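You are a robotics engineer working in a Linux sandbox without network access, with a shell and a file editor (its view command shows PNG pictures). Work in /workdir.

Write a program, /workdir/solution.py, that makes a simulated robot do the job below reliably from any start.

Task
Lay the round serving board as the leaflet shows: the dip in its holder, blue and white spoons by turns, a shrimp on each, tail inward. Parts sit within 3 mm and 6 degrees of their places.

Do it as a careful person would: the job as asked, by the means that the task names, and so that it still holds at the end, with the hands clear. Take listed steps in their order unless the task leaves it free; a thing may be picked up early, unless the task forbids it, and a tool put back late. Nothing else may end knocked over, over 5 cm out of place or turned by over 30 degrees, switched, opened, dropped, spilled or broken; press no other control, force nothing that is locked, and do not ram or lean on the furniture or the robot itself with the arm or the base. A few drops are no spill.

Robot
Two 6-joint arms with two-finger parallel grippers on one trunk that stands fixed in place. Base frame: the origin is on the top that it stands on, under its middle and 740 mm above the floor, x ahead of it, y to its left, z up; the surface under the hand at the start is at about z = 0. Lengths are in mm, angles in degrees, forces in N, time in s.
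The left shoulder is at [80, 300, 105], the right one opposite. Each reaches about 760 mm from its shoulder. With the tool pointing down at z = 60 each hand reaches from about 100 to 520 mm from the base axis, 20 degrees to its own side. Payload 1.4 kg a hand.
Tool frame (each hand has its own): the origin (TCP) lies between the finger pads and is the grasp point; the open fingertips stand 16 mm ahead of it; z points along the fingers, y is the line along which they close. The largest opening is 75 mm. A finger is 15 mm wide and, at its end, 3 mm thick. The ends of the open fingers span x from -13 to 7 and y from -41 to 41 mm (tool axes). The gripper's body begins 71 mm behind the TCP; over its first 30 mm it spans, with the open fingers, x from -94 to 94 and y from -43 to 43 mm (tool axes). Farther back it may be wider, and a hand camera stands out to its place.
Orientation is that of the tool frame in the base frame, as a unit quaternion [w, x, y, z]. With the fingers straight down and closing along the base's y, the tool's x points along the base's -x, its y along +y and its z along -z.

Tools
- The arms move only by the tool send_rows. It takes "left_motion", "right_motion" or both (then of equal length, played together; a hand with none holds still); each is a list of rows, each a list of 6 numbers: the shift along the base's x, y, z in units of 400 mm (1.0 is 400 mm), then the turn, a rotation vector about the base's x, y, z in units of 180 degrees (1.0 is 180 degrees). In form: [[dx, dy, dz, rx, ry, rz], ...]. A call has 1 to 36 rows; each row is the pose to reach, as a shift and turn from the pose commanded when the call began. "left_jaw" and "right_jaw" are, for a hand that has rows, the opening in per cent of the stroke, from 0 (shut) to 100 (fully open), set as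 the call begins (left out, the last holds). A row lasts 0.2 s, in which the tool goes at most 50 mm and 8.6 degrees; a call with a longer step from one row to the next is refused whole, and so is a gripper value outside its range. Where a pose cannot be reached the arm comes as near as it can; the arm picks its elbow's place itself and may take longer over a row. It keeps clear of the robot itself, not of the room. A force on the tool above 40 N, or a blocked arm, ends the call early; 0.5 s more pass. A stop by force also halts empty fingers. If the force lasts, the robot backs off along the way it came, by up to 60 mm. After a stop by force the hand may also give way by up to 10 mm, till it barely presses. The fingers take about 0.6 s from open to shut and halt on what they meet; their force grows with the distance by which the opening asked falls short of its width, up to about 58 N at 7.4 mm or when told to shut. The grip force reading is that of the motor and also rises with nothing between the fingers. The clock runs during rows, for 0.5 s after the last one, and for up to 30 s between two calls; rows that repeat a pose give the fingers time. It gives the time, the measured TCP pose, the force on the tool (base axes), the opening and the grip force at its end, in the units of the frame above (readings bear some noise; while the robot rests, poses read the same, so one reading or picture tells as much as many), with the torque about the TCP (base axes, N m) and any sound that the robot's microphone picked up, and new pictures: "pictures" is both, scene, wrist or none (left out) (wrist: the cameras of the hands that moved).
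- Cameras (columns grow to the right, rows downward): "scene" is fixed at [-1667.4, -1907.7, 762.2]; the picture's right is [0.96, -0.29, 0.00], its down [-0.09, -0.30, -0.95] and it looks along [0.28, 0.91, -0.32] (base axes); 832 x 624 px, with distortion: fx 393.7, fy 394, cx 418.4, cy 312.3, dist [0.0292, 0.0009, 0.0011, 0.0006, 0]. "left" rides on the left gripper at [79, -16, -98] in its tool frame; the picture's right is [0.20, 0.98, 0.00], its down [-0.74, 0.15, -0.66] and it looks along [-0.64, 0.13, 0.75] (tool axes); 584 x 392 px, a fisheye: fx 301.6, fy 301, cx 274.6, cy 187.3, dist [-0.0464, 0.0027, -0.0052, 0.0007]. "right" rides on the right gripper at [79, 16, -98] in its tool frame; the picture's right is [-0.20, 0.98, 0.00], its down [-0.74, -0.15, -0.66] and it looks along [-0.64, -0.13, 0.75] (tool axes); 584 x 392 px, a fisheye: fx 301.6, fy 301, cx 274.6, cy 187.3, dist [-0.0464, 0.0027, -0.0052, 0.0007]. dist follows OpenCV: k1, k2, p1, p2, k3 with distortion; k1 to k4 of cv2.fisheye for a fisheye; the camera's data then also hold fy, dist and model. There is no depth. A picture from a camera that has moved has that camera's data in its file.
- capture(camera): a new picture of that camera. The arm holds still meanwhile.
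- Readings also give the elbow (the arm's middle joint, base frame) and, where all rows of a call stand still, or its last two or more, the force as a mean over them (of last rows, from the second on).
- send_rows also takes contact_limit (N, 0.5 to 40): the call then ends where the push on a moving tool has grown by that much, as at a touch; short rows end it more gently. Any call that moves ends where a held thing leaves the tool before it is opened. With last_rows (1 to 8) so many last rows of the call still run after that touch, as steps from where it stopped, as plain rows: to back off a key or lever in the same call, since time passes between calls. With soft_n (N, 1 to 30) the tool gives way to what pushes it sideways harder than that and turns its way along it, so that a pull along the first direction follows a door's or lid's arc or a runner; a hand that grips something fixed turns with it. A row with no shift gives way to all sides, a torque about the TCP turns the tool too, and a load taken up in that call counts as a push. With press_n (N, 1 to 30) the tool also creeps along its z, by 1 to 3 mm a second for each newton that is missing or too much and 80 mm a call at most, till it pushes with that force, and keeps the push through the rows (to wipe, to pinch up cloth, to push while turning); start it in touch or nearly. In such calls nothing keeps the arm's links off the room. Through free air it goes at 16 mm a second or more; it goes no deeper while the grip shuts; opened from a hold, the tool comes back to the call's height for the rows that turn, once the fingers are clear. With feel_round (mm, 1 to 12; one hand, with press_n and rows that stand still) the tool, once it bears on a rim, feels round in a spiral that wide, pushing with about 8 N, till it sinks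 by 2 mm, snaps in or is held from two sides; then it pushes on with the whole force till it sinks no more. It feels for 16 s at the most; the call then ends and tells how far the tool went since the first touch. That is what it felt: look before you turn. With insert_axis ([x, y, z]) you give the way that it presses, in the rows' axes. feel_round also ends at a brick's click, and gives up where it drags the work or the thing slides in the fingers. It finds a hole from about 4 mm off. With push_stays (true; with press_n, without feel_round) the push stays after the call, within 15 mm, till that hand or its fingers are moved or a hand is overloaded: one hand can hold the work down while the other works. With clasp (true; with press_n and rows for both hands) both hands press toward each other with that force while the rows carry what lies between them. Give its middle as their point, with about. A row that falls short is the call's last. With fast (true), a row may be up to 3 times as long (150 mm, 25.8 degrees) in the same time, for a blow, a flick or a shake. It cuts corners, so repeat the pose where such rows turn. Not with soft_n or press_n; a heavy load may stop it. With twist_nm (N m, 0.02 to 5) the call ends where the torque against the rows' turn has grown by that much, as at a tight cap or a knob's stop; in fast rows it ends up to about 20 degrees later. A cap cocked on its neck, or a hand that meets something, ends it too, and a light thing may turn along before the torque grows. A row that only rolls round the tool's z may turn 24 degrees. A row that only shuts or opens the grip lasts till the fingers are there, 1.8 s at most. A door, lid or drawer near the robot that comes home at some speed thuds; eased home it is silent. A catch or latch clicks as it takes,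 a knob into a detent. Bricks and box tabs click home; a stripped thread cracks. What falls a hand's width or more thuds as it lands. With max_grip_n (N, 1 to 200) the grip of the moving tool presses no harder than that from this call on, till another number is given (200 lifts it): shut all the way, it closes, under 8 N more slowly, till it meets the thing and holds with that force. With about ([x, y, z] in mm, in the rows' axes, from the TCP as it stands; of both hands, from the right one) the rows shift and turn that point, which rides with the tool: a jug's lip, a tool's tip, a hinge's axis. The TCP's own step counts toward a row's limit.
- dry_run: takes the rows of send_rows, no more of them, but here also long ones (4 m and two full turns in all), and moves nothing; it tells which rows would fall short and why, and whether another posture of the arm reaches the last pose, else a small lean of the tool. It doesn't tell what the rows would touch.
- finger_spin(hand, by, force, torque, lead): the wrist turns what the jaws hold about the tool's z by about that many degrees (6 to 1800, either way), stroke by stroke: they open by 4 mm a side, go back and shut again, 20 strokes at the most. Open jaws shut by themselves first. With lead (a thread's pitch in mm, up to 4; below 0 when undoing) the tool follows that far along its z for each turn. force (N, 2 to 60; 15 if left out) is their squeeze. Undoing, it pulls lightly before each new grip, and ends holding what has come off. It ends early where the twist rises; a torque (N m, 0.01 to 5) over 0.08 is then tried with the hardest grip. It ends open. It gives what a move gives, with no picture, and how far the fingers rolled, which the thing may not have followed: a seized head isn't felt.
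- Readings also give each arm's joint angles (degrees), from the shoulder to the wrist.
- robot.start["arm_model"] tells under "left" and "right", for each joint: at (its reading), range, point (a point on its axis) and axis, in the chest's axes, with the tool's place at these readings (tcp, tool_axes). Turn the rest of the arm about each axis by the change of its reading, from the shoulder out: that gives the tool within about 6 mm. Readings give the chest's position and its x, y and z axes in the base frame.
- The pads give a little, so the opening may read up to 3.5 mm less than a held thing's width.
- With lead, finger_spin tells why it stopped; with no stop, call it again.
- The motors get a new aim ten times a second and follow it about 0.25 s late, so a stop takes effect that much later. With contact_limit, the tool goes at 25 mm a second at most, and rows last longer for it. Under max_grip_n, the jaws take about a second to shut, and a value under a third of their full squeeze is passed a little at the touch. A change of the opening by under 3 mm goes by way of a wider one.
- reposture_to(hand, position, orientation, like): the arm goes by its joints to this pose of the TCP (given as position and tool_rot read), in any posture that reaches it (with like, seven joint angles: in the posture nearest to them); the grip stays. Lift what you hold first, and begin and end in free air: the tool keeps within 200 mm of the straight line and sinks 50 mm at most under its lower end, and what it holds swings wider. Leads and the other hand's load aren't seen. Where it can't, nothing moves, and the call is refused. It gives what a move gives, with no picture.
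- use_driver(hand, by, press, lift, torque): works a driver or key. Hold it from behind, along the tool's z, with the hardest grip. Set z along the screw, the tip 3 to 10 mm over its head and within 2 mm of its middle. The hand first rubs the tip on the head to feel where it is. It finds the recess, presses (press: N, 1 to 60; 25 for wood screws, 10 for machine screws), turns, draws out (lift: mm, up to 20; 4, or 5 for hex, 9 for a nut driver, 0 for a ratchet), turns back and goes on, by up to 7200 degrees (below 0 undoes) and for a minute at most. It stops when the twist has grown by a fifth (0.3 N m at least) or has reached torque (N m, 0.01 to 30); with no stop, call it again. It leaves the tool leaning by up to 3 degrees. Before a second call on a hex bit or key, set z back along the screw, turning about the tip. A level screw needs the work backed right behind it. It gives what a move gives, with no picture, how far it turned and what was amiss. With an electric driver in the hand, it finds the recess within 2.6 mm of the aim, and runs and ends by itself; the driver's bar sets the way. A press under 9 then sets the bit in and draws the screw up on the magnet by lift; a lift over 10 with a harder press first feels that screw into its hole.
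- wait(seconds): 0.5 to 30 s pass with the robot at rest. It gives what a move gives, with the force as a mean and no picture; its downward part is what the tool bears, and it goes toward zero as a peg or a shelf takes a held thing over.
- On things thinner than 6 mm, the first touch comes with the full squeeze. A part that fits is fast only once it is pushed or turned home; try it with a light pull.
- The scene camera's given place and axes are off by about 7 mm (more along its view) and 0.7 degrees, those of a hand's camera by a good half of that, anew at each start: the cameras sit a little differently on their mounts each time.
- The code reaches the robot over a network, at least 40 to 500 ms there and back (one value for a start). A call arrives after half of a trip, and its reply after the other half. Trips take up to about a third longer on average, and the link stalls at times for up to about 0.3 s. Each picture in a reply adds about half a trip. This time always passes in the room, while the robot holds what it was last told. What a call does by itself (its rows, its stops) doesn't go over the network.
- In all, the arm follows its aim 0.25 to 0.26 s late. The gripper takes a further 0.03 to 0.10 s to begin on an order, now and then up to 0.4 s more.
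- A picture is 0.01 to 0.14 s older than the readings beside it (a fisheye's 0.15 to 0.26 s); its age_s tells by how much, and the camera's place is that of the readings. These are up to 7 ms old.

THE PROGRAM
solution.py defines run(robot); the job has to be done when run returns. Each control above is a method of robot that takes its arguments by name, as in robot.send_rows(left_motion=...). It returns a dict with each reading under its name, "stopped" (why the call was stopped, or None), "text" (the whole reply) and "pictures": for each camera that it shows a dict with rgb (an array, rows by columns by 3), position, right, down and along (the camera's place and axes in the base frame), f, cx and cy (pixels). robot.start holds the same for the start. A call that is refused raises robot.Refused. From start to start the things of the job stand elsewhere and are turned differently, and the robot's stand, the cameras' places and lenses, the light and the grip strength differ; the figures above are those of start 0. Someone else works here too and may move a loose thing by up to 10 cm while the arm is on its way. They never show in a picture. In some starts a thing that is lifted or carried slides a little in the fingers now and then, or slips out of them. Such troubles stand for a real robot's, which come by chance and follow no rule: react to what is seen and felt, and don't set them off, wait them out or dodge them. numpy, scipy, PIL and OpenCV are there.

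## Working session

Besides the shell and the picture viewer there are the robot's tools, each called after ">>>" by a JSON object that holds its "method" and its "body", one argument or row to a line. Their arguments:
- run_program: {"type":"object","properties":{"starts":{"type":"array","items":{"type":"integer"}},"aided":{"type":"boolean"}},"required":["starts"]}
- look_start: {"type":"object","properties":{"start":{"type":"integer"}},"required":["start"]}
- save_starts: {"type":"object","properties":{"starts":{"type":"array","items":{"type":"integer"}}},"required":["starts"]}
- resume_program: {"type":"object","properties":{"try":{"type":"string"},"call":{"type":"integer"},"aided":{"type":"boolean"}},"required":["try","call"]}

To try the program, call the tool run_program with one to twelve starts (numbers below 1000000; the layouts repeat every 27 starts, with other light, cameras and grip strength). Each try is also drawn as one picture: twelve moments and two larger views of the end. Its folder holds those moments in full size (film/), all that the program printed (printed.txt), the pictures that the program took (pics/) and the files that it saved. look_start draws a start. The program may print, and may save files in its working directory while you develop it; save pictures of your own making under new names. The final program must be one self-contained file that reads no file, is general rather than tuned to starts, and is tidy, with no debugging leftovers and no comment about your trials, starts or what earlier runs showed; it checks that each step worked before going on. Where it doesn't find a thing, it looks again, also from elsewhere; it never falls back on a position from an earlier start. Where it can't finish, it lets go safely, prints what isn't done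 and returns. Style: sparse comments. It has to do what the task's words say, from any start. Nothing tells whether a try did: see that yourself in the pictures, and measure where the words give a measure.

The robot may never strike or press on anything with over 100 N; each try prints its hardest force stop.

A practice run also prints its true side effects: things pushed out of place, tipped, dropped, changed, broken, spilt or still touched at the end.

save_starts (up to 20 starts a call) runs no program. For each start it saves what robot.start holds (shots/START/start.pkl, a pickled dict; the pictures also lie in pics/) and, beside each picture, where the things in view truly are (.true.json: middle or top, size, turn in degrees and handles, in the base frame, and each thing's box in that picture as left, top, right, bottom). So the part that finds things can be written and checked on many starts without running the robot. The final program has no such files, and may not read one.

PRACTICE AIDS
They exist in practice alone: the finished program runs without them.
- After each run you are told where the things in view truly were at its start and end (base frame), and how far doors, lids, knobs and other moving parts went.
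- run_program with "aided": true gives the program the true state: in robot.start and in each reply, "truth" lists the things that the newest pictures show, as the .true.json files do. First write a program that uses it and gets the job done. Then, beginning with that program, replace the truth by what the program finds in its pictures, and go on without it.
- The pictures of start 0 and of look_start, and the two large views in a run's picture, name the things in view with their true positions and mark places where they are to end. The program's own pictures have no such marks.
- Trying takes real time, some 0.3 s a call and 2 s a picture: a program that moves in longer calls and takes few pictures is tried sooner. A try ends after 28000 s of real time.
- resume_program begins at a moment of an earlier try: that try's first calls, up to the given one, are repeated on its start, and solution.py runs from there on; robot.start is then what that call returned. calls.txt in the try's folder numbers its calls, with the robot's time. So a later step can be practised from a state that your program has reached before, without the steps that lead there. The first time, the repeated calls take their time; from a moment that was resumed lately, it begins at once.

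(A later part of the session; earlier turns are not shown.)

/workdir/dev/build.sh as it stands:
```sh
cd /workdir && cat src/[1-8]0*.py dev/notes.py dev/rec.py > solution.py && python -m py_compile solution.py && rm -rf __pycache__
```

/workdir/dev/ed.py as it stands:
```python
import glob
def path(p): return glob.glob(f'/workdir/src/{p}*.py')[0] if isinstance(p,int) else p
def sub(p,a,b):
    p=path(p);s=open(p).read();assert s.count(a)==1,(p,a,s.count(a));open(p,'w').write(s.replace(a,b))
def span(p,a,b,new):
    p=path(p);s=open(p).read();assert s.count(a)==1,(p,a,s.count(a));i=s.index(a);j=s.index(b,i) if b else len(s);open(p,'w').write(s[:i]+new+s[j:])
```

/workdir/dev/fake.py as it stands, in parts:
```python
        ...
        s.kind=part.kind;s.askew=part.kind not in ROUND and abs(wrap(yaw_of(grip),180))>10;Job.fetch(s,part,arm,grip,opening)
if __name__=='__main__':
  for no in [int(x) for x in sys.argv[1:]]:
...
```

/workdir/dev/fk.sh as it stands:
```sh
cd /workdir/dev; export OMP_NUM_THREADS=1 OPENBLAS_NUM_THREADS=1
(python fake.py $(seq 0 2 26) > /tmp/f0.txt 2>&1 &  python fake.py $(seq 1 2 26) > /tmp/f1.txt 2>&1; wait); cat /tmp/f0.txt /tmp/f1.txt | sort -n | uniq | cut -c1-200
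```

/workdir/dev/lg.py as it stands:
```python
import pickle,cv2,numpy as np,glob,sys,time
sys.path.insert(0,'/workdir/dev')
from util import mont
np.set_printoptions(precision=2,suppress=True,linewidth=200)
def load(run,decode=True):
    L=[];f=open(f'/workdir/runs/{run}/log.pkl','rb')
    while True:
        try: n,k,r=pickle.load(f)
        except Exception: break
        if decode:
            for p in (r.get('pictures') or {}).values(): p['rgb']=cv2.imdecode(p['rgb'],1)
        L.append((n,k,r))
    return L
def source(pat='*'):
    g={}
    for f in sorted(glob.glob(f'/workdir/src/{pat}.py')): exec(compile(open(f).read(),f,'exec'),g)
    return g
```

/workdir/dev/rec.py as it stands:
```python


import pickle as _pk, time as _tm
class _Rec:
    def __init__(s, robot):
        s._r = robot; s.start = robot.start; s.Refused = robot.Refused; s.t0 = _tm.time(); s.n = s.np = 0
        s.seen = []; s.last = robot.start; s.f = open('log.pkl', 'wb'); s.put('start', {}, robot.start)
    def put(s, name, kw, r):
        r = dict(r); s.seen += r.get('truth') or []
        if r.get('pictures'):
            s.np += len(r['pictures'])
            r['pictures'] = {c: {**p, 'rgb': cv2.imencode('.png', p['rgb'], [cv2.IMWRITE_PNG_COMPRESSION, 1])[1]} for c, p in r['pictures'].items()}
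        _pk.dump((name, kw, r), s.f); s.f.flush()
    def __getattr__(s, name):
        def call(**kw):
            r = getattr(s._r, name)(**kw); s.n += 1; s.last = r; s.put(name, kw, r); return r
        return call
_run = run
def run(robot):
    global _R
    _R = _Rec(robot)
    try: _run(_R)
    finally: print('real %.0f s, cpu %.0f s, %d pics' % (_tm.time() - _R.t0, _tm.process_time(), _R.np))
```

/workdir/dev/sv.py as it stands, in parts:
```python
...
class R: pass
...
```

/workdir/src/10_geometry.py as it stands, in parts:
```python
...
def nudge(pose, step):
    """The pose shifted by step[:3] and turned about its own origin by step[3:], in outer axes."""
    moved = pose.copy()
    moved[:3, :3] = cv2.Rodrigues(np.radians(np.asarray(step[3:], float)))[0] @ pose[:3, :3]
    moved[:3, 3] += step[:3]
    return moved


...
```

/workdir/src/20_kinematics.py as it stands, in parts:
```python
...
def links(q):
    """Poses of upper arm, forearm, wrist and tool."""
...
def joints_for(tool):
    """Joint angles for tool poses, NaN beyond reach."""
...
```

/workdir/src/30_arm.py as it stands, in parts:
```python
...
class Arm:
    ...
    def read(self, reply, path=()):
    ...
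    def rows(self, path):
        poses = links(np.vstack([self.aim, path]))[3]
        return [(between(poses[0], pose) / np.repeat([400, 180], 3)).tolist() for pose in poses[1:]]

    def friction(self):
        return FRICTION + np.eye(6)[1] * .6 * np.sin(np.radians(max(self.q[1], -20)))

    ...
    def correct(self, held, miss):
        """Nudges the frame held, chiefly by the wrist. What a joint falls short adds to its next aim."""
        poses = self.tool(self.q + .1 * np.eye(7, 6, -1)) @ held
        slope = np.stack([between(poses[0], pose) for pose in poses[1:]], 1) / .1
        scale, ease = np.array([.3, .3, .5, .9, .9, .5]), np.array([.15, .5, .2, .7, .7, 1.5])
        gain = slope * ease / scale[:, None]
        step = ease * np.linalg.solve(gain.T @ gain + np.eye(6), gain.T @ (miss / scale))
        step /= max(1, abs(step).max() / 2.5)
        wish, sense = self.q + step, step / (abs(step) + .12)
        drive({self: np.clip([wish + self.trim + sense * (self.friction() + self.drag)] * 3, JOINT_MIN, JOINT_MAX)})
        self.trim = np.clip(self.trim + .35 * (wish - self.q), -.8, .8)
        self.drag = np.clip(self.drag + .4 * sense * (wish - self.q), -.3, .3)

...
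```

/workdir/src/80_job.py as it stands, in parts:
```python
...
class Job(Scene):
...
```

```bash
cd /workdir; cat > dev/e8.py <<'E'
import sys,re,numpy as np,collections
H=collections.Counter();show=int(sys.argv[1])
for run in sys.argv[2:]:
    seq=[];key=None
    def flush():
        if seq:
            H[key,len(seq)]+=1
            if len(seq)>=show+(4 if key=='put' else 0): print(run[5:],kind,key,i0,q,'\n    ',' | '.join(' '.join('%g'%x for x in s) for s in seq[:12]))
    for l in open(run+'/notes.txt'):
        w=l.split();i=int(w[0][1:])
        if w[2]=='miss':
            k=w[3] if w[3] in('0','25') else 'put'
            if k!=key or not seq: flush();seq=[];key=k;i0=i
            seq.append(np.array(l[l.rindex('[')+1:l.rindex(']')].split(),float)[[0,1,2,5]])
        elif w[2] in('plan','deliver','TROUBLE','fetch'):
            flush();seq=[]
            if w[2]=='plan': kind=w[3]
            if w[2] in('fetch','deliver'): q=np.array(l[l.rindex('[')+1:l.rindex(']')].split(),float).round().astype(int)
for k in('25','0','put'): print(k,{n:c for (kk,n),c in sorted(H.items()) if kk==k})
E
python dev/e8.py 4 runs/021_start{4,16,20,23,24,25,26}
```

```text
021_start4 dip put 102 [-19 -23  45  46  -5  16] 
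     3.6 -1.1 -19.5 -0 | 2.1 -0.6 -17 -0 | 1.1 -0.4 -18.3 0 | 1 -0.4 -18.4 0 | 0.2 -1 -18.6 0 | 1.5 -0.2 -9.9 -0 | 0.9 -0.8 -2 -0 | 1.6 0.2 0.4 -0
021_start4 shrimp 0 364 [-58  57 -50  80  -6  66] 
     -0.1 -1.3 4.6 -0.1 | -0.1 -0 1.9 0.1 | -0.2 0.4 -2.1 0 | -0.1 0.5 -0.9 0
021_start4 shrimp 0 464 [-70  55 -42  58  14 -30] 
     1 1.7 -3.6 0.3 | 0.6 1.9 -3.5 0.2 | 0.6 1.9 -3.5 0.2 | 0.6 1.9 -3.5 0.3 | 0.4 2 -3.4 0.2 | 0.5 2 -3.3 -0
021_start16 shrimp 0 358 [-54  60 -56  80   3 -35] 
     -2.2 -0.3 -0.2 -0 | 0 -2.5 -1.3 -0.1 | -0.3 0 6 0 | -0.2 -0.1 0.6 -0.1
021_start20 dip 0 93 [ 28  58 -50  46   9 -12] 
     0.3 2 8.6 0.1 | 0.7 0.8 3 -0 | -1.5 -0.3 2.6 0 | 1 0.9 2.5 0 | -2.2 -0.8 -6.5 0 | 0.7 0.9 -1.2 0
021_start20 shrimp 0 304 [ -58   14   23   49   -8 -108] 
     0.7 -0.8 2 -0 | 0.2 -0.4 2.1 -0.3 | 0.2 -0.5 1.8 -0.2 | 0.1 -0.3 1.2 -0.2
021_start20 shrimp 0 388 [-46  49 -34  74   0 -38] 
     -0.8 -1.7 2.9 -0.2 | -0.1 -0.7 2.5 -0.2 | -0.2 -0.6 2.2 -0.1 | -0.1 -0.3 1.6 -0.1
021_start20 shrimp 0 543 [-15  26   1  62 -18  16] 
     1.2 -0.1 -3.3 -0.3 | 1.2 -0.1 -3.1 -0.2 | 1.2 0.2 -2.2 -0 | 1.1 0.3 -2.1 -0.1 | 1.2 0 -2 0.1
021_start24 white 0 308 [ 36  52 -38  52  14 -21] 
     -0.5 2.8 3.7 0.2 | -4.5 -1.1 -5.8 0.2 | 1.4 1.2 3.4 -0 | -1.1 -1.1 -1.7 0.1
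021_start24 white put 322 [-17   6  28  32  -2  14] 
     1.9 -1.2 -10.2 -0.3 | 3.3 -1.3 -4.5 -0.1 | 2 -0.8 -3.4 0.2 | 1 -1 -7.7 -0.1 | 0.9 -0.7 -7.7 -0 | 0.8 -0.6 -7.9 -0 | 0.7 -0.5 -7.9 -0 | 1.6 -0.2 -0.3 -0.2
021_start24 shrimp 0 404 [-56  56 -47  79   1  38] 
     -0.5 0.4 -3.7 -0.1 | -0.1 -0.2 1.5 -0.1 | -0.6 0.5 -6.3 -0.1 | -1.1 1.2 -2.1 0.1
021_start25 dip put 116 [  3 -19  43  60  -7 -98] 
     0.4 -0.9 -20.5 0 | 0.7 -0.9 -18.7 -0 | 0.6 -0.8 -18.3 -0 | 0.6 -0.8 -18.4 -0 | -0 0.4 -18.8 -0 | 0.2 -0.3 -13.5 -0 | 1.1 -0.4 -5.1 -0 | 0.6 -0.8 -0.9 -0
021_start25 white 0 281 [ 28  61 -51  71  16 110] 
     -1.7 1.6 -4.5 0.2 | -0.9 0.1 2.5 0 | 2 1.4 4.7 0 | -0.3 -0.1 2.6 -0 | 0.7 0.3 1.1 -0
021_start25 white put 297 [-20  -7  43  67  -2  -6] 
     1.3 1.4 -11.2 0.2 | -0.7 0.9 -8.4 0.2 | -0.6 1 -8.3 0.2 | -1.2 0.5 -7.6 0.1 | -1.2 0.5 -7.6 0.1 | -1.2 0.5 -7.6 0.1 | -1.2 0.5 -7.6 0.1 | -1 0.6 -8.8 0.6 | 3.2 -1.4 -2.7 0 | 3.4 -1.5 -2.3 0 | 3.5 -1.5 -2.3 0.1 | 3.5 -1.5 -2.3 0.1
021_start25 shrimp 0 407 [-36  50 -36  64   1  -8] 
     0.3 -1.9 3.9 -0.1 | 0.8 -1.2 2.3 -0.1 | 0.3 -1 2.6 -0.1 | 0.3 -0.8 1.7 -0.1
021_start25 shrimp 0 478 [-77  60 -55  73  -2  17] 
     -1.2 -0.1 1.8 -0.1 | 0.3 -2.7 2.5 -0 | -1.1 3.1 -2 -0 | -0.2 -0.3 1 -0.1
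021_start26 holder 25 71 [ 10  66 -58  74  26 104] 
     -2.2 -4.6 1.3 -0.4 | -1.7 -4.1 -1.6 -0.2 | -6.7 -1.5 -5.3 0.1 | -3.8 -0 4.6 0.3
021_start26 holder 0 85 [ 21  60 -53  55   0   8] 
     -2 -1.7 -0.2 0.1 | 1.5 -0.3 -1.5 0 | 0.8 -0.5 5.8 0 | -1.2 -0.9 -0.3 0.1
021_start26 blue put 221 [-22  21   7  50   0  18] 
     0.2 -2.5 -8.9 -0.3 | 0.3 -0.3 -8.8 -0.2 | 1.3 -0.7 -1.4 -0.1 | 1.2 -0.7 -1.4 -0.1 | 1.2 -0.7 -1.4 -0.1 | 1.2 -0.7 -1.4 -0.1 | 1.2 -0.7 -1.4 -0.1 | 1.1 -0.6 -1.4 -0.1 | 1.1 -0.6 -1.4 -0.1 | 1 -0.6 -1.4 -0.1 | 1 -0.6 -1.3 -0 | 1 -0.6 -1.4 -0
021_start26 blue put 261 [-22  20   9  48   0  18] 
     1.1 -1 -9 -0 | 0 -0.5 -8.9 0 | 0.4 -0.4 -1.3 0 | 0.4 -0.4 -1.3 0 | 0.4 -0.4 -1.3 0 | 0.4 -0.4 -1.3 0 | 0.4 -0.4 -1.3 0 | 0.4 -0.4 -1.3 0 | 0.4 -0.4 -1.3 0 | 0.4 -0.4 -1.3 0 | 0.4 -0.4 -1.3 0 | 0.4 -0.4 -1.3 0
021_start26 blue put 301 [-22  20   9  48   0  18] 
     0.8 -0.7 -9.4 0.1 | -1.3 0.1 -9.2 0.1 | -0.4 -0.1 -7.9 0.1 | 1.1 -0.7 -1.3 0.1 | 1.1 -0.7 -1.3 0.1 | 1.1 -0.7 -1.3 0.1 | 1.1 -0.7 -1.3 0.1 | 1.1 -0.7 -1.3 0.1 | 1.1 -0.6 -1.3 0.1 | 1.1 -0.6 -1.3 0.1 | 1.1 -0.7 -1.3 -0 | 1.1 -0.7 -1.3 -0
021_start26 white put 442 [ 54  38 -10  56 -17 -58] 
     -0.6 -1.6 -9.2 -1.2 | -0.8 -1.2 -7.7 -0.6 | -1.7 -0.6 -7.3 -0.5 | -1.7 -0.3 -6.8 -0.6 | -2 -0.2 -5.9 -0.7 | -2.3 -0 -5.5 -0.4 | -2.7 0.4 -5.1 -0.3 | -2.6 0.4 -4.7 -0.5 | -2.7 0.1 -3.7 -0.4 | -2.9 0.5 -3.8 -0.4 | -2.7 0.5 -3.3 -0.3 | -2.7 0.4 -3.4 -0.3
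021_start26 shrimp 0 604 [ 15  32  -4  55 -10  54] 
     0.1 1.5 2.1 0.2 | 0.3 0.6 2.1 0.1 | 0.4 0.5 1.9 -0.1 | 0.3 0.5 1.7 -0.1
021_start26 shrimp put 715 [ -21    2   31   53   -6 -100] 
     -0.3 -0.9 -4.7 0.1 | -1.2 0 -0.9 0.1 | -1.2 0.1 -0.9 0.1 | -1.2 0.1 -0.9 0.1 | -1.2 0.1 -0.8 0.1 | -1.2 0.1 -0.7 0.1 | -1.1 0.2 -0.7 0.1 | -1.1 0.2 -0.6 0.1 | -1.1 0.3 -0.5 0.1
021_start26 shrimp 0 781 [ -6 -16  48  37   8  94] 
     -1.2 -0.6 -5.9 -2.4 | -1.9 0 -5 -0.9 | -1.9 0.2 -4.8 -0.1 | -2.2 0.1 -4.1 0.6 | -2.2 -0 -4.2 -0.1 | -2.4 -0.3 -3.7 0.2 | -2.5 -0.5 -3.4 0.4
021_start26 shrimp 0 822 [ 26  -8  44  36 -16 -54] 
     -1.2 -0.2 -9.4 -0.4 | -1.5 0.1 -8.9 0.1 | -2.2 -0.9 -7.5 -2.4 | -1.6 0.2 -8.1 -0.3 | -1.7 0.1 -8 -0.2 | -1.7 0.2 -7.9 -0 | -1.8 0.2 -7.9 0 | -1.8 0.2 -7.7 0.1
25 {1: 113, 2: 11, 4: 1}
0 {1: 63, 2: 27, 3: 14, 4: 10, 5: 2, 6: 2, 7: 1, 8: 1}
put {2: 23, 3: 31, 4: 27, 5: 13, 6: 4, 7: 3, 8: 3, 9: 1, 15: 2, 18: 3}
```

```bash
cd /workdir/dev; cat > e9.py <<'E'
from sv import *
def moves(run):
    L=load(run,False);r=R();r.start=L[0][2];r.Refused=Exception;S=Job(r);out=[]
    for i,(n,k,rep) in enumerate(L[1:],1):
        for a in S.arms:
            if a.side+'_motion' in k:
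                m=k[a.side+'_motion'];P=links(a.aim)[3];rows=joints_for(np.array([nudge(P,np.array(x)*np.repeat([400,180],3)) for x in m]));q0=a.q
                a.read(rep,() if rep['stopped'] else rows);a.aim=a.q.copy() if rep['stopped'] else rows[-1]
                if len(m)==3 and m[0]==m[2]: out.append((i,a.sign,q0,a.aim,a.q))
                elif len(m)==1 and out and out[-1][0]==i-1: out[-1]=out[-1][:4]+(a.q,)
    return out
if __name__=='__main__':
  D={r:moves(r) for r in sys.argv[1:]};pickle.dump(D,open('/tmp/moves.pkl','wb'))
  for r,M in D.items():
    print(r,*['\n  [%d] %s q%.0f sh ask %+.2f went %+.2f rest %+.2f | el ask %+.2f went %+.2f rest %+.2f'%(i,'RL'[s>0],q0[1],aim[1]-q0[1],q[1]-q0[1],aim[1]-q[1],aim[2]-q0[2],q[2]-q0[2],aim[2]-q[2]) for i,s,q0,aim,q in M if q0[1]>48])
E
python e9.py 021_start{4,16,20,23,24,25,26}
```

```text
021_start4 
  [91] R q54 sh ask -1.13 went -0.10 rest -1.03 | el ask -0.21 went -0.08 rest -0.12 
  [93] R q54 sh ask -1.08 went -0.12 rest -0.96 | el ask -0.13 went +0.08 rest -0.21 
  [365] R q58 sh ask -1.40 went -0.20 rest -1.20 | el ask -0.18 went -0.29 rest +0.11 
  [367] R q58 sh ask -1.13 went +0.13 rest -1.26 | el ask +0.03 went -1.07 rest +1.11 
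  [369] R q58 sh ask +0.82 went +0.25 rest +0.57 | el ask +0.58 went -0.16 rest +0.73 
  [441] R q50 sh ask -0.78 went +0.06 rest -0.84 | el ask -0.11 went -0.26 rest +0.16 
  [465] R q53 sh ask +1.14 went +0.33 rest +0.81 | el ask +0.18 went -0.59 rest +0.77 
  [467] R q53 sh ask +1.13 went +0.22 rest +0.91 | el ask +0.44 went -0.40 rest +0.84 
  [469] R q53 sh ask +1.21 went -0.03 rest +1.24 | el ask +0.59 went +0.10 rest +0.49 
  [471] R q53 sh ask +1.45 went +0.16 rest +1.29 | el ask +0.56 went -0.32 rest +0.87 
  [473] R q53 sh ask +1.52 went -0.00 rest +1.52 | el ask +0.71 went +0.00 rest +0.71
021_start16 
  [54] L q59 sh ask -1.05 went -0.08 rest -0.97 | el ask -0.14 went -0.01 rest -0.13 
  [56] L q59 sh ask -1.10 went -0.20 rest -0.90 | el ask -0.10 went +0.12 rest -0.22 
  [253] L q56 sh ask +0.30 went -0.01 rest +0.31 | el ask -0.05 went -0.01 rest -0.04 
  [359] L q61 sh ask +0.21 went +0.21 rest +0.00 | el ask +0.07 went -0.58 rest +0.65 
  [361] L q61 sh ask +0.69 went +0.39 rest +0.29 | el ask +0.15 went +0.89 rest -0.75 
  [363] L q62 sh ask -1.71 went -0.57 rest -1.14 | el ask -0.28 went -0.20 rest -0.08 
  [422] R q53 sh ask +1.25 went +0.10 rest +1.15 | el ask +0.09 went +0.61 rest -0.52 
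  [424] R q53 sh ask +0.74 went +0.01 rest +0.73 | el ask -0.17 went +0.29 rest -0.46
021_start20 
  [90] R q57 sh ask +1.58 went +0.95 rest +0.63 | el ask -0.01 went +0.14 rest -0.15 
  [94] R q61 sh ask -1.77 went -1.30 rest -0.47 | el ask -0.23 went +1.51 rest -1.74 
  [96] R q60 sh ask -0.90 went -0.17 rest -0.73 | el ask -0.56 went +0.40 rest -0.96 
  [98] R q60 sh ask -1.05 went -0.34 rest -0.70 | el ask -0.58 went +0.49 rest -1.07 
  [100] R q59 sh ask -0.81 went -0.21 rest -0.59 | el ask -0.89 went -1.22 rest +0.33 
  [102] R q59 sh ask +1.45 went +0.24 rest +1.21 | el ask -0.05 went +0.63 rest -0.68 
  [112] R q54 sh ask -0.94 went -0.27 rest -0.67 | el ask -0.11 went +0.03 rest -0.14 
  [114] R q53 sh ask -0.13 went +0.06 rest -0.19 | el ask -0.06 went +0.27 rest -0.33 
  [116] R q53 sh ask -0.88 went +0.10 rest -0.98 | el ask -0.24 went +0.18 rest -0.42 
  [118] R q54 sh ask +1.60 went +0.72 rest +0.88 | el ask +0.02 went +0.93 rest -0.91 
  [120] R q54 sh ask +1.22 went +0.96 rest +0.26 | el ask -0.36 went -0.54 rest +0.18 
  [122] R q55 sh ask -1.03 went -0.09 rest -0.94 | el ask -0.48 went -1.37 rest +0.89 
  [344] R q53 sh ask +1.71 went +0.55 rest +1.16 | el ask +0.24 went +0.68 rest -0.44 
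  [346] R q53 sh ask -0.08 went -0.00 rest -0.08 | el ask -0.18 went -0.10 rest -0.08 
  [348] R q53 sh ask -0.10 went -0.10 rest -0.00 | el ask -0.23 went -0.99 rest +0.76 
  [350] R q53 sh ask +1.65 went +1.11 rest +0.54 | el ask +0.33 went -0.39 rest +0.72 
  [352] R q54 sh ask -0.87 went -0.09 rest -0.78 | el ask +0.16 went -0.81 rest +0.96 
  [354] R q54 sh ask +0.72 went +0.18 rest +0.55 | el ask +0.64 went +0.00 rest +0.63 
  [365] L q60 sh ask -2.10 went -1.34 rest -0.76 | el ask -0.37 went +0.50 rest -0.87 
  [389] L q49 sh ask -1.10 went -0.27 rest -0.83 | el ask -0.14 went +0.32 rest -0.45 
  [391] L q49 sh ask -1.13 went +0.01 rest -1.14 | el ask -0.23 went -0.11 rest -0.12 
  [393] L q49 sh ask -1.24 went -0.03 rest -1.21 | el ask -0.18 went -0.01 rest -0.17 
  [450] R q50 sh ask +0.81 went +0.04 rest +0.78 | el ask -0.17 went +0.40 rest -0.57 
  [452] R q50 sh ask +0.14 went -0.01 rest +0.15 | el ask -0.29 went -0.09 rest -0.20 
  [454] R q50 sh ask +0.25 went +0.02 rest +0.23 | el ask -0.09 went +0.29 rest -0.38 
  [456] R q50 sh ask -0.44 went -0.08 rest -0.36 | el ask -0.33 went -0.06 rest -0.27
021_start23 
  [96] R q48 sh ask +1.75 went +0.98 rest +0.77 | el ask +0.12 went +0.61 rest -0.48 
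  [98] R q49 sh ask +1.38 went +0.87 rest +0.51 | el ask +0.00 went -0.24 rest +0.24 
  [337] L q55 sh ask -1.38 went -0.46 rest -0.92 | el ask -0.24 went +0.04 rest -0.29 
  [373] R q54 sh ask +1.20 went +0.24 rest +0.95 | el ask +0.14 went +0.41 rest -0.27 
  [375] R q55 sh ask +0.52 went +0.00 rest +0.52 | el ask -0.09 went +0.21 rest -0.30 
  [419] R q50 sh ask -0.32 went +0.01 rest -0.32 | el ask -0.04 went +0.20 rest -0.24 
  [421] R q50 sh ask -0.80 went -0.07 rest -0.73 | el ask -0.04 went +0.54 rest -0.58 
  [423] R q50 sh ask -1.18 went -0.02 rest -1.16 | el ask -0.42 went -0.99 rest +0.56 
  [425] R q50 sh ask +0.63 went +0.07 rest +0.57 | el ask +0.21 went +0.42 rest -0.20 
  [427] R q50 sh ask -0.01 went -0.08 rest +0.07 | el ask -0.13 went +0.02 rest -0.15
021_start24 
  [305] L q54 sh ask +0.00 went -0.07 rest +0.07 | el ask +2.38 went -1.42 rest +3.80 
  [309] L q53 sh ask -0.03 went -0.09 rest +0.06 | el ask +1.26 went -1.68 rest +2.94 
  [311] L q53 sh ask +2.62 went +1.46 rest +1.16 | el ask +1.88 went -0.92 rest +2.80 
  [313] L q55 sh ask -0.27 went -0.09 rest -0.18 | el ask +2.09 went -0.98 rest +3.08 
  [405] L q56 sh ask +0.99 went +1.44 rest -0.46 | el ask +4.36 went -1.40 rest +5.77 
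  [407] L q58 sh ask -1.52 went +0.23 rest -1.76 | el ask +5.08 went -2.27 rest +7.35 
  [409] L q58 sh ask +0.53 went +1.29 rest -0.76 | el ask +5.68 went -1.40 rest +7.08 
  [460] L q60 sh ask -2.18 went -0.09 rest -2.09 | el ask +4.95 went -1.25 rest +6.20
021_start25 
  [102] L q55 sh ask -1.89 went -0.76 rest -1.13 | el ask -0.29 went -0.46 rest +0.17 
  [106] L q53 sh ask -0.90 went -0.22 rest -0.68 | el ask -0.08 went +0.18 rest -0.27 
  [278] L q61 sh ask -1.50 went -0.58 rest -0.92 | el ask -0.26 went -0.08 rest -0.19 
  [282] L q62 sh ask +1.41 went +1.26 rest +0.16 | el ask +0.16 went -0.76 rest +0.91 
  [284] L q64 sh ask -1.13 went -0.15 rest -0.98 | el ask +0.22 went +0.44 rest -0.22 
  [286] L q63 sh ask -1.47 went -0.36 rest -1.11 | el ask -0.15 went +0.34 rest -0.49 
  [288] L q63 sh ask -1.29 went -0.43 rest -0.86 | el ask -0.12 went +0.49 rest -0.61 
  [408] L q51 sh ask -1.28 went -0.18 rest -1.11 | el ask -0.20 went -0.18 rest -0.02 
  [410] L q51 sh ask -1.18 went -0.00 rest -1.18 | el ask -0.10 went -0.11 rest +0.01 
  [412] L q51 sh ask -1.39 went -0.05 rest -1.34 | el ask -0.05 went -0.02 rest -0.03 
  [479] L q61 sh ask -0.89 went -0.37 rest -0.52 | el ask -0.05 went +0.94 rest -0.99 
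  [481] L q61 sh ask -0.95 went -0.50 rest -0.46 | el ask -0.54 went -0.20 rest -0.34 
  [483] L q60 sh ask +0.97 went -0.04 rest +1.01 | el ask -0.07 went +0.91 rest -0.98
021_start26 
  [72] L q65 sh ask -1.18 went -0.34 rest -0.83 | el ask +0.09 went +0.74 rest -0.65 
  [74] L q65 sh ask +0.02 went +0.12 rest -0.09 | el ask -0.11 went -1.00 rest +0.89 
  [76] L q65 sh ask +1.25 went +0.30 rest +0.94 | el ask +0.53 went +1.02 rest -0.49 
  [86] L q60 sh ask -0.38 went -0.11 rest -0.27 | el ask +0.13 went -0.19 rest +0.32 
  [88] L q60 sh ask +0.86 went +0.37 rest +0.49 | el ask +0.13 went +0.88 rest -0.76 
  [90] L q60 sh ask -1.51 went -0.36 rest -1.15 | el ask -0.34 went -0.70 rest +0.36 
  [619] R q57 sh ask +1.29 went +0.35 rest +0.93 | el ask +0.06 went +0.14 rest -0.08 
  [649] L q60 sh ask +0.48 went +0.13 rest +0.35 | el ask +0.25 went +1.70 rest -1.45 
  [653] L q61 sh ask -1.47 went -0.49 rest -0.98 | el ask -0.20 went -0.08 rest -0.13
```

```bash
cd /workdir/dev; python - <<'E'
import pickle,numpy as np
np.set_printoptions(precision=2,suppress=True,linewidth=160)
D=pickle.load(open('/tmp/moves.pkl','rb'))
M=[(q0,aim-q0,q-q0) for r,m in D.items() if '24' not in r for i,s,q0,aim,q in m]
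for lo,hi in((-70,-45),(-45,-30),(-30,0),(0,25),(25,70)):
    m=[x for x in M if lo<x[0][2]<=hi];A=np.array([x[1] for x in m]);W=np.array([x[2] for x in m])
    X=np.c_[A[:,1:4],np.ones(len(A))];c=np.linalg.lstsq(X,W[:,2],rcond=None)[0]
    print(lo,hi,len(m),'el went =',c,'sd',W[:,2].std().round(2),'->',(W[:,2]-X@c).std().round(2))
for x in M:
    if x[0][2]<-45: print(x[0][1:4].round(),x[1],x[2])
E
```

```text
-70 -45 52 el went = [0.03 0.61 0.07 0.15] sd 0.66 -> 0.63
-45 -30 27 el went = [-0.01  0.21 -0.13 -0.03] sd 0.34 -> 0.33
-30 0 71 el went = [-0.06  0.04 -0.09 -0.05] sd 0.16 -> 0.15
0 25 124 el went = [0.11 0.1  0.11 0.01] sd 0.13 -> 0.11
25 70 174 el went = [ 0.09 -0.04 -0.1   0.02] sd 0.25 -> 0.22
[ 54. -45.  60.] [ 0.01 -1.13 -0.21 -0.63  0.3   0.47] [ 0.02 -0.1  -0.08 -0.18  0.01  0.  ]
[ 54. -45.  60.] [-0.   -1.08 -0.13 -0.48  0.34  0.6 ] [ 0.   -0.12  0.08 -0.31  0.    0.2 ]
[ 58. -50.  80.] [-0.07 -1.4  -0.18  0.01 -0.42  0.21] [-0.08 -0.2  -0.29  0.11 -0.19  0.1 ]
[ 58. -51.  80.] [ 0.01 -1.13  0.03  0.18  0.03 -0.34] [ 0.06  0.13 -1.07  0.82 -0.02 -0.1 ]
[ 58. -52.  81.] [ 0.    0.82  0.58 -0.33  0.08 -0.1 ] [-0.01  0.25 -0.16  0.06 -0.    0.01]
[ 59. -46.  72.] [-0.23 -1.05 -0.14 -0.34 -0.93  0.03] [-0.05 -0.08 -0.01 -0.22 -0.51  0.1 ]
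[ 59. -46.  71.] [-0.15 -1.1  -0.1   0.16 -0.41  0.02] [-0.01 -0.2   0.12 -0.08 -0.    0.  ]
[ 61. -58.  81.] [-0.19  0.21  0.07  0.48 -0.73 -0.25] [-0.08  0.21 -0.58  1.03 -0.19  0.  ]
[ 61. -58.  82.] [-0.17  0.69  0.15 -0.95 -0.68 -0.12] [-0.03  0.39  0.89 -1.4  -0.31 -0.  ]
[ 62. -57.  80.] [-0.08 -1.71 -0.28  0.43  0.05 -0.16] [ 0.04 -0.57 -0.2   0.38  0.11  0.  ]
[ 53. -49.  81.] [ 0.24  1.25  0.09 -0.72  0.75  0.01] [ 0.15  0.1   0.61 -0.89  0.22  0.1 ]
[ 53. -49.  81.] [ 0.15  0.74 -0.17  0.06  0.54 -0.27] [-0.04  0.01  0.29 -0.22  0.29 -0.1 ]
[ 57. -56.  52.] [ 0.18  1.58 -0.01 -1.28  0.68  0.16] [ 0.03  0.95  0.14 -0.95  0.41  0.1 ]
[ 61. -57.  49.] [ 0.15 -1.77 -0.23  0.28  0.56  0.24] [ 0.   -1.3   1.51 -0.69  0.4   0.1 ]
[ 60. -55.  48.] [ 0.11 -0.9  -0.56 -0.15 -0.02  0.13] [-0.02 -0.17  0.4  -0.82 -0.11  0.1 ]
[ 60. -55.  48.] [ 0.13 -1.05 -0.58  1.15  0.06 -0.06] [-0.04 -0.34  0.49  0.42  0.02  0.01]
[ 59. -54.  48.] [ 0.16 -0.81 -0.89  0.02  0.03 -0.13] [ 0.05 -0.21 -1.22  0.28 -0.01 -0.1 ]
[ 59. -55.  48.] [ 0.16  1.45 -0.05  0.87 -0.01 -0.09] [ 0.07  0.24  0.63  0.22 -0.01 -0.  ]
[ 54. -53.  57.] [ 0.17 -0.94 -0.11 -0.36  0.51  0.42] [ 0.02 -0.27  0.03  0.02  0.3   0.3 ]
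[ 53. -53.  57.] [ 0.11 -0.13 -0.06 -0.52 -0.21 -0.08] [-0.01  0.06  0.27 -0.11 -0.   -0.  ]
[ 53. -53.  56.] [ 0.11 -0.88 -0.24 -0.65 -0.31 -0.14] [ 0.06  0.1   0.18 -0.23 -0.11 -0.  ]
[ 54. -53.  56.] [ 0.08  1.6   0.02 -0.91 -0.31 -0.04] [ 0.02  0.72  0.93 -0.88  0.1  -0.  ]
[ 54. -52.  55.] [ 0.14  1.22 -0.36 -0.71 -0.66 -0.13] [-0.12  0.96 -0.54 -0.73 -0.31  0.  ]
[ 55. -53.  55.] [ 0.2  -1.03 -0.48  0.84 -0.52  0.04] [-0.01 -0.09 -1.37  2.03 -0.1  -0.  ]
[ 53. -49.  73.] [ 0.32  1.71  0.24 -0.5   1.2  -0.28] [ 0.05  0.55  0.68 -0.69  0.88 -0.3 ]
[ 53. -49.  72.] [ 0.23 -0.08 -0.18  0.34  0.11  0.42] [-0.07 -0.   -0.1   0.4   0.01  0.  ]
[ 53. -49.  73.] [ 0.27 -0.1  -0.23 -0.29 -0.02  0.44] [ 0.02 -0.1  -0.99  0.2   0.01  0.  ]
[ 53. -50.  73.] [0.29 1.65 0.33 0.41 0.06 0.52] [ 0.08  1.11 -0.39  0.8  -0.01 -0.  ]
[ 54. -50.  74.] [ 0.27 -0.87  0.16 -0.66 -0.01  0.56] [ 0.01 -0.09 -0.81  0.38 -0.1  -0.  ]
[ 54. -51.  74.] [ 0.28  0.72  0.64 -0.68 -0.05  0.63] [ 0.    0.18  0.   -0.18  0.    0.3 ]
[ 60. -59.  77.] [ 0.13 -2.1  -0.37 -0.67  0.43  0.37] [-0.02 -1.34  0.5  -0.97  0.19 -0.01]
[ 55. -45.  77.] [-0.04 -1.38 -0.24 -0.5  -0.28 -0.2 ] [-0.03 -0.46  0.04 -0.27 -0.08  0.  ]
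[ 54. -52.  79.] [ 0.14  1.2   0.14 -0.38  0.6  -0.15] [ 0.08  0.24  0.41 -0.42  0.09 -0.1 ]
[ 55. -52.  78.] [ 0.1   0.52 -0.09 -0.24  0.55  0.04] [-0.04  0.    0.21 -0.29  0.22  0.  ]
[ 55. -52.  81.] [-0.2  -1.89 -0.29  0.11 -0.7   0.28] [ 0.01 -0.76 -0.46  0.52 -0.5   0.2 ]
[ 61. -57.  77.] [ 0.19 -1.5  -0.26 -0.66  0.94  0.15] [ 0.02 -0.58 -0.08 -0.68  0.5   0.1 ]
[ 62. -55.  73.] [ 0.26  1.41  0.16 -0.33  0.67 -0.15] [ 0.05  1.26 -0.76  0.12  0.5  -0.  ]
[ 64. -55.  73.] [ 0.15 -1.13  0.22  0.52  0.07 -0.11] [ 0.01 -0.15  0.44  0.34  0.01  0.01]
[ 63. -55.  74.] [ 0.12 -1.47 -0.15 -0.76 -0.05  0.04] [ 0.01 -0.36  0.34 -0.77 -0.11 -0.01]
[ 63. -55.  73.] [ 0.12 -1.29 -0.12  0.44 -0.18 -0.05] [ 0.02 -0.43  0.49  0.01  0.01 -0.  ]
[ 61. -58.  75.] [-0.13 -0.89 -0.05  0.32 -0.54 -0.16] [-0.04 -0.37  0.94 -0.07 -0.28  0.  ]
[ 61. -57.  75.] [-0.07 -0.95 -0.54 -0.76 -0.09 -0.05] [ 0.  -0.5 -0.2 -1.   0.1  0. ]
[ 60. -57.  74.] [-0.09  0.97 -0.07  1.12 -0.21 -0.06] [-0.01 -0.04  0.91  0.14 -0.1  -0.  ]
[ 65. -61.  77.] [-0.37 -1.18  0.09  1.38 -1.17  0.49] [-0.12 -0.34  0.74  0.12 -0.72  0.2 ]
[ 65. -60.  77.] [-0.42  0.02 -0.11  1.6  -1.06 -0.09] [-0.19  0.12 -1.   -0.21 -0.3   0.  ]
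[ 65. -61.  77.] [-0.16  1.25  0.53  2.74  0.06 -0.45] [-0.14  0.3   1.02 -0.07  0.91 -0.01]
[ 60. -52.  55.] [-0.07 -0.38  0.13  0.87 -0.37 -0.46] [-0.02 -0.11 -0.19  1.03 -0.1  -0.1 ]
[ 60. -52.  56.] [-0.06  0.86  0.13 -0.74 -0.4  -0.37] [-0.03  0.37  0.88 -1.1   0.02  0.01]
[ 60. -52.  55.] [-0.05 -1.51 -0.34  0.26 -0.46 -0.43] [ 0.06 -0.36 -0.7   0.27 -0.11 -0.  ]
[ 57. -55.  75.] [ 0.15  1.29  0.06 -0.91  0.68 -0.15] [ 0.06  0.35  0.14 -0.46  0.29 -0.11]
[ 60. -61.  83.] [-0.2   0.48  0.25  1.41 -0.88 -0.53] [-0.11  0.13  1.7   0.48 -0.3  -0.1 ]
[ 61. -56.  78.] [-0.16 -1.47 -0.2  -0.05 -0.73 -0.56] [-0.07 -0.49 -0.08 -0.07 -0.22 -0.31]
```

```bash
cd /workdir/dev; cat > /tmp/dbg.py <<'E'
import sys;sys.path.insert(0,'/workdir/dev')
src=open('/workdir/dev/fake.py').read().replace("if __name__=='__main__':","""c0=Arm.correct
def c1(s,h,m):
    q=s.q;c0(s,h,m);print('   q',q[1:4].round(),'ask',(s.aim-q)[1:4],'went',(s.q-q)[1:4],'trim',s.trim[1:4],'drag',s.drag[1:4],'z',m[2].round(1))
Arm.correct=c1
if 1:""");exec(src)
E
python /tmp/dbg.py 18 | tail -22 | cut -c1-200
```

```text
   q [ 45. -29.  59.] ask [-1.55 -0.25 -0.01] went [-1.35 -0.42  0.07] trim [ 0.01  0.07 -0.  ] drag [-0.3  -0.06 -0.02] z 6.4
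   q [ 44. -29.  59.] ask [1.22 0.33 0.54] went [1.07 0.55 0.33] trim [-0.14 -0.09 -0.02] drag [-0.3  -0.13 -0.03] z -7.0
   q [ 45. -29.  59.] ask [-1.12 -0.29 -0.78] went [-0.97 -0.53 -0.55] trim [0.04 0.07 0.01] drag [-0.3  -0.2  -0.06] z 5.3
   q [ 44. -29.  59.] ask [1.24 0.3  0.66] went [1.03 0.56 0.45] trim [-0.09 -0.09 -0.01] drag [-0.3  -0.28 -0.08] z -7.0
   q [ 45. -29.  59.] ask [-1.17 -0.24 -0.64] went [-0.99 -0.5  -0.39] trim [ 0.07  0.06 -0.01] drag [-0.3  -0.3  -0.09] z 5.8
   q [ 44. -29.  59.] ask [1.22 0.23 0.5 ] went [1.02 0.51 0.27] trim [-0.08 -0.09 -0.01] drag [-0.3  -0.3  -0.09] z -6.5
   q [ 45. -29.  59.] ask [-1.19 -0.22 -0.51] went [-0.99 -0.5  -0.26] trim [ 0.07  0.07 -0.01] drag [-0.3  -0.3  -0.08] z 5.8
   q [ 44. -29.  59.] ask [1.18 0.22 0.48] went [0.99 0.49 0.24] trim [-0.08 -0.08 -0.  ] drag [-0.3  -0.3  -0.08] z -6.1
   q [ 45. -29.  59.] ask [-1.19 -0.21 -0.48] went [-1.   -0.49 -0.23] trim [ 0.08  0.07 -0.01] drag [-0.3  -0.3  -0.08] z 5.8
   q [ 44. -29.  59.] ask [1.19 0.23 0.48] went [0.99 0.49 0.24] trim [-0.07 -0.08 -0.  ] drag [-0.3  -0.3  -0.07] z -6.0
   q [ 45. -29.  59.] ask [-1.18 -0.2  -0.49] went [-0.99 -0.49 -0.25] trim [ 0.08  0.07 -0.01] drag [-0.3  -0.3  -0.07] z 5.8
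   q [ 44. -29.  59.] ask [1.19 0.23 0.49] went [1.   0.5  0.25] trim [-0.07 -0.08 -0.  ] drag [-0.3  -0.3  -0.07] z -6.0
   q [ 45. -29.  59.] ask [-1.19 -0.21 -0.51] went [-0.99 -0.49 -0.27] trim [ 0.08  0.07 -0.01] drag [-0.3  -0.3  -0.07] z 5.9
   q [ 44. -29.  59.] ask [1.17 0.23 0.49] went [0.98 0.5  0.26] trim [-0.07 -0.08 -0.01] drag [-0.3  -0.3  -0.07] z -6.0
   q [ 60. -50.  49.] ask [ 0.14 -0.01 -0.19] went [ 0.1  -0.01 -0.1 ] trim [-0.03  0.    0.02] drag [-0.   -0.   -0.01] z 0.0
   q [ 60. -50.  49.] ask [-0.44  0.    0.24] went [-0.37 -0.04  0.17] trim [ 0.08  0.02 -0.02] drag [-0.05 -0.   -0.02] z 0.4
   q [ 59. -50.  49.] ask [ 1.08  0.11 -0.12] went [ 0.92  0.27 -0.12] trim [-0.14 -0.07  0.01] drag [-0.22 -0.01 -0.03] z -3.0
   q [ 60. -50.  49.] ask [-1.55 -0.29 -0.27] went [-1.36 -0.55 -0.1 ] trim [0.09 0.1  0.01] drag [-0.3  -0.08 -0.03] z 7.5
   q [ 59. -50.  49.] ask [1.57 0.36 0.61] went [1.35 0.66 0.42] trim [-0.1  -0.1  -0.02] drag [-0.3  -0.17 -0.06] z -9.3
   q [ 60. -50.  49.] ask [-1.48 -0.32 -0.71] went [-1.28 -0.62 -0.49] trim [0.1  0.09 0.  ] drag [-0.3  -0.26 -0.08] z 8.4
   q [ 59. -50.  49.] ask [1.48 0.27 0.62] went [1.26 0.59 0.41] trim [-0.09 -0.09 -0.01] drag [-0.3  -0.3  -0.09] z -8.5
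18 ROOM 38 [ 17. -21.   0.] [ -3.  -1.  37.  54.  -0. -27.] [inf inf 0.5 0.4 0.4 0.4] hL0 dL0 bL5 bL3 bL1 wL4 wL2 wL0 sL0 sL5 sR1 sL4 sR2 !!et to the shrimp') robot 656 s, cpu 21
```

```bash
cd /workdir/dev; python - <<'E'
from ed import *
sub(30,'sense * (wish - self.q), -.3, .3)','sense * (wish - self.q), -.8 * self.friction(), .3)')
E
sh fk.sh; sh build.sh
```

```text
0 hL0 dR0 bL2 bL4 bR0 wL3 wL5 wL1 sR5 sR0 sR1 sR3 sR4 sR2 robot 636 s, cpu 24
1 hL0 dR0 bL2 bR4 bR0 wL1 wL3 wL5 sR4 sR5 sR2 sR0 sR3 sR1 robot 613 s, cpu 21
2 hR0 dR0 bR2 bR4 bR0 wR5 wR3 wR1 sR1 sR0 sR3 sR4 sR5 sR2 robot 630 s, cpu 25
3 hL0 dL0 bL3 bL1 bL5 wL2 wL4 wL0 sL0 sL5 sL1 sL4 sL3 sL2 robot 630 s, cpu 24
4 ROOM 52 [11. 10.  0.] [-23.   2.  34.  54.  -0.  12.] [0.4 0.4 0.4 inf inf inf] hR0 dR0 bR2 bR4 bR0 wR3 wR5 wL[287. -19.] wR1 sR0 sR1 sR3 sR2 sR5 sR4 robot 638 s, cpu 34
5 hL0 dR0 bL3 bL5 bL1 wL2 wL0 wL[475. 608.] wL4 sL1 sL4 sL5 sL2 sR0 sL3 robot 678 s, cpu 29
6 hR0 dR0 bR4 bR2 bR0 wR3 wR1 wR5 sR0 sR5 sR4 sR1 sR3 sR2 robot 646 s, cpu 20
7 ROOM 50 [15.  0.  0.] [-28.   1.  35.  54.  -0.  47.] [0.4 0.4 0.4 0.4 0.4 1.3] hR0 dR0 bR2 bR4 bR0 wR1 wR3 wR5 sR5 sR0 sR4 sR1 sR2 sR3 robot 624 s, cpu 20
8 hR0 dR0 bR0 bR4 bR2 wR5 wR3 wR1 sR1 sR3 sR0 sR2 sR5 sR4 robot 640 s, cpu 26
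9 hL0 dR0 bL4 bL2 bR0 wL3 wL5 wL1 sR0 sR5 sR1 sR4 sR2 sR3 robot 631 s, cpu 24
10 hL0 dR0 bL0 bL2 bL4 wL1 wL5 wL3 sR3 sR2 sR4 sR5 sR1 sR0 robot 639 s, cpu 21
11 ROOM 41 [23.  8.  0.] [-23.  -1.  37.  54.  -0.  32.] [0.4 0.4 0.4 0.4 inf inf] hR0 dR0 bR2 bR4 bR0 wR3 wR5 wR1 sR0 sR4 sR1 sR2 sR5 sR3 robot 633 s, cpu 20
12 hL0 dR0 bL2 bL0 bL4 wL1 wL3 wL5 sR4 sR5 sR3 sR0 sR2 robot 595 s, cpu 23
13 hL0 dR0 bL5 bL3 bL1 wL4 wL0 wL2 sR0 sL4 sR2 sR1 sR3 robot 639 s, cpu 27
14 hR0 dR0 bR4 bR2 bR0 wR5 wR1 wL3 sR0 sR5 sR1 sR4 sR2 sR3 robot 592 s, cpu 25
15 hR0 dR0 bR3 bR5 bR1 wR2 wR0 wR4 sR5 sR4 sR0 sR2 sR3 sR1 robot 643 s, cpu 18
16 hL0 dL0 bL4 bL2 bL0 wL3 wL5 wL[181. 571.] wL1 sL1 sL2 sL3 sR0 sR5 sL4 robot 665 s, cpu 24
17 hL0 dR0 bL4 bL0 bR2 wL5 wL3 wL1 sR2 sR1 sR0 sR3 sR5 sR4 robot 604 s, cpu 20
18 ROOM 38 [ 17. -21.   0.] [ -3.  -1.  37.  54.  -0. -27.] [inf inf 0.5 0.4 0.4 0.4] hL0 dL0 bL5 bL3 bL1 wL4 wL2 wL0 sL0 sL5 sR1 sL4 sR2 sL3 robot 679 s, cpu 27
19 hR0 dR0 bR1 bR5 wR0 wR4 wL2 sR4 sR5 sR3 sR1 sR0 sR2 robot 595 s, cpu 20
20 hL0 dR0 bL3 bL1 bL5 wL2 wL4 wL0 sL4 sL3 sR[241. -75.] sL5 sL2 sR0 sL1 robot 658 s, cpu 27
21 hL0 dL0 bL2 bL0 bL4 wL3 wL5 wL1 sL5 sL2 sL1 sR4 sL0 robot 570 s, cpu 18
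22 hR0 dR0 bR2 bR4 wR3 wR1 wR5 sR0 sR5 sR2 sR3 sR1 sR[ 192. -729.] sR4 robot 627 s, cpu 21
23 hL0 dL0 bL2 bL4 bL0 wL3 wL1 wL5 sL4 sL1 sL3 sR5 sL2 sR0 robot 604 s, cpu 34
24 hL0 dL0 bL2 bL4 bL0 wL3 wL5 wL1 sL5 sL0 sL2 sL3 sL1 sR[ 128. -111.] sL4 robot 678 s, cpu 29
25 ROOM 51 [  5. -14.   0.] [-11.   2.  34.  54.  -0. -15.] [inf inf inf 0.4 0.4 0.4] hL0 dL0 bL4 bL0 bL2 wL5 wL1 wL[402. 608.] wL3 sL1 sL3 sR2 sL5 sL4 sR0 robot 691 s, cpu 22
26 hL0 dL0 bL3 bL5 bL1 wL4 wL0 wL[368. 607.] wL2 sL1 sL5 sL3 sL2 sR0 sR[  70. -128.] sL4 robot 670 s, cpu 27
```

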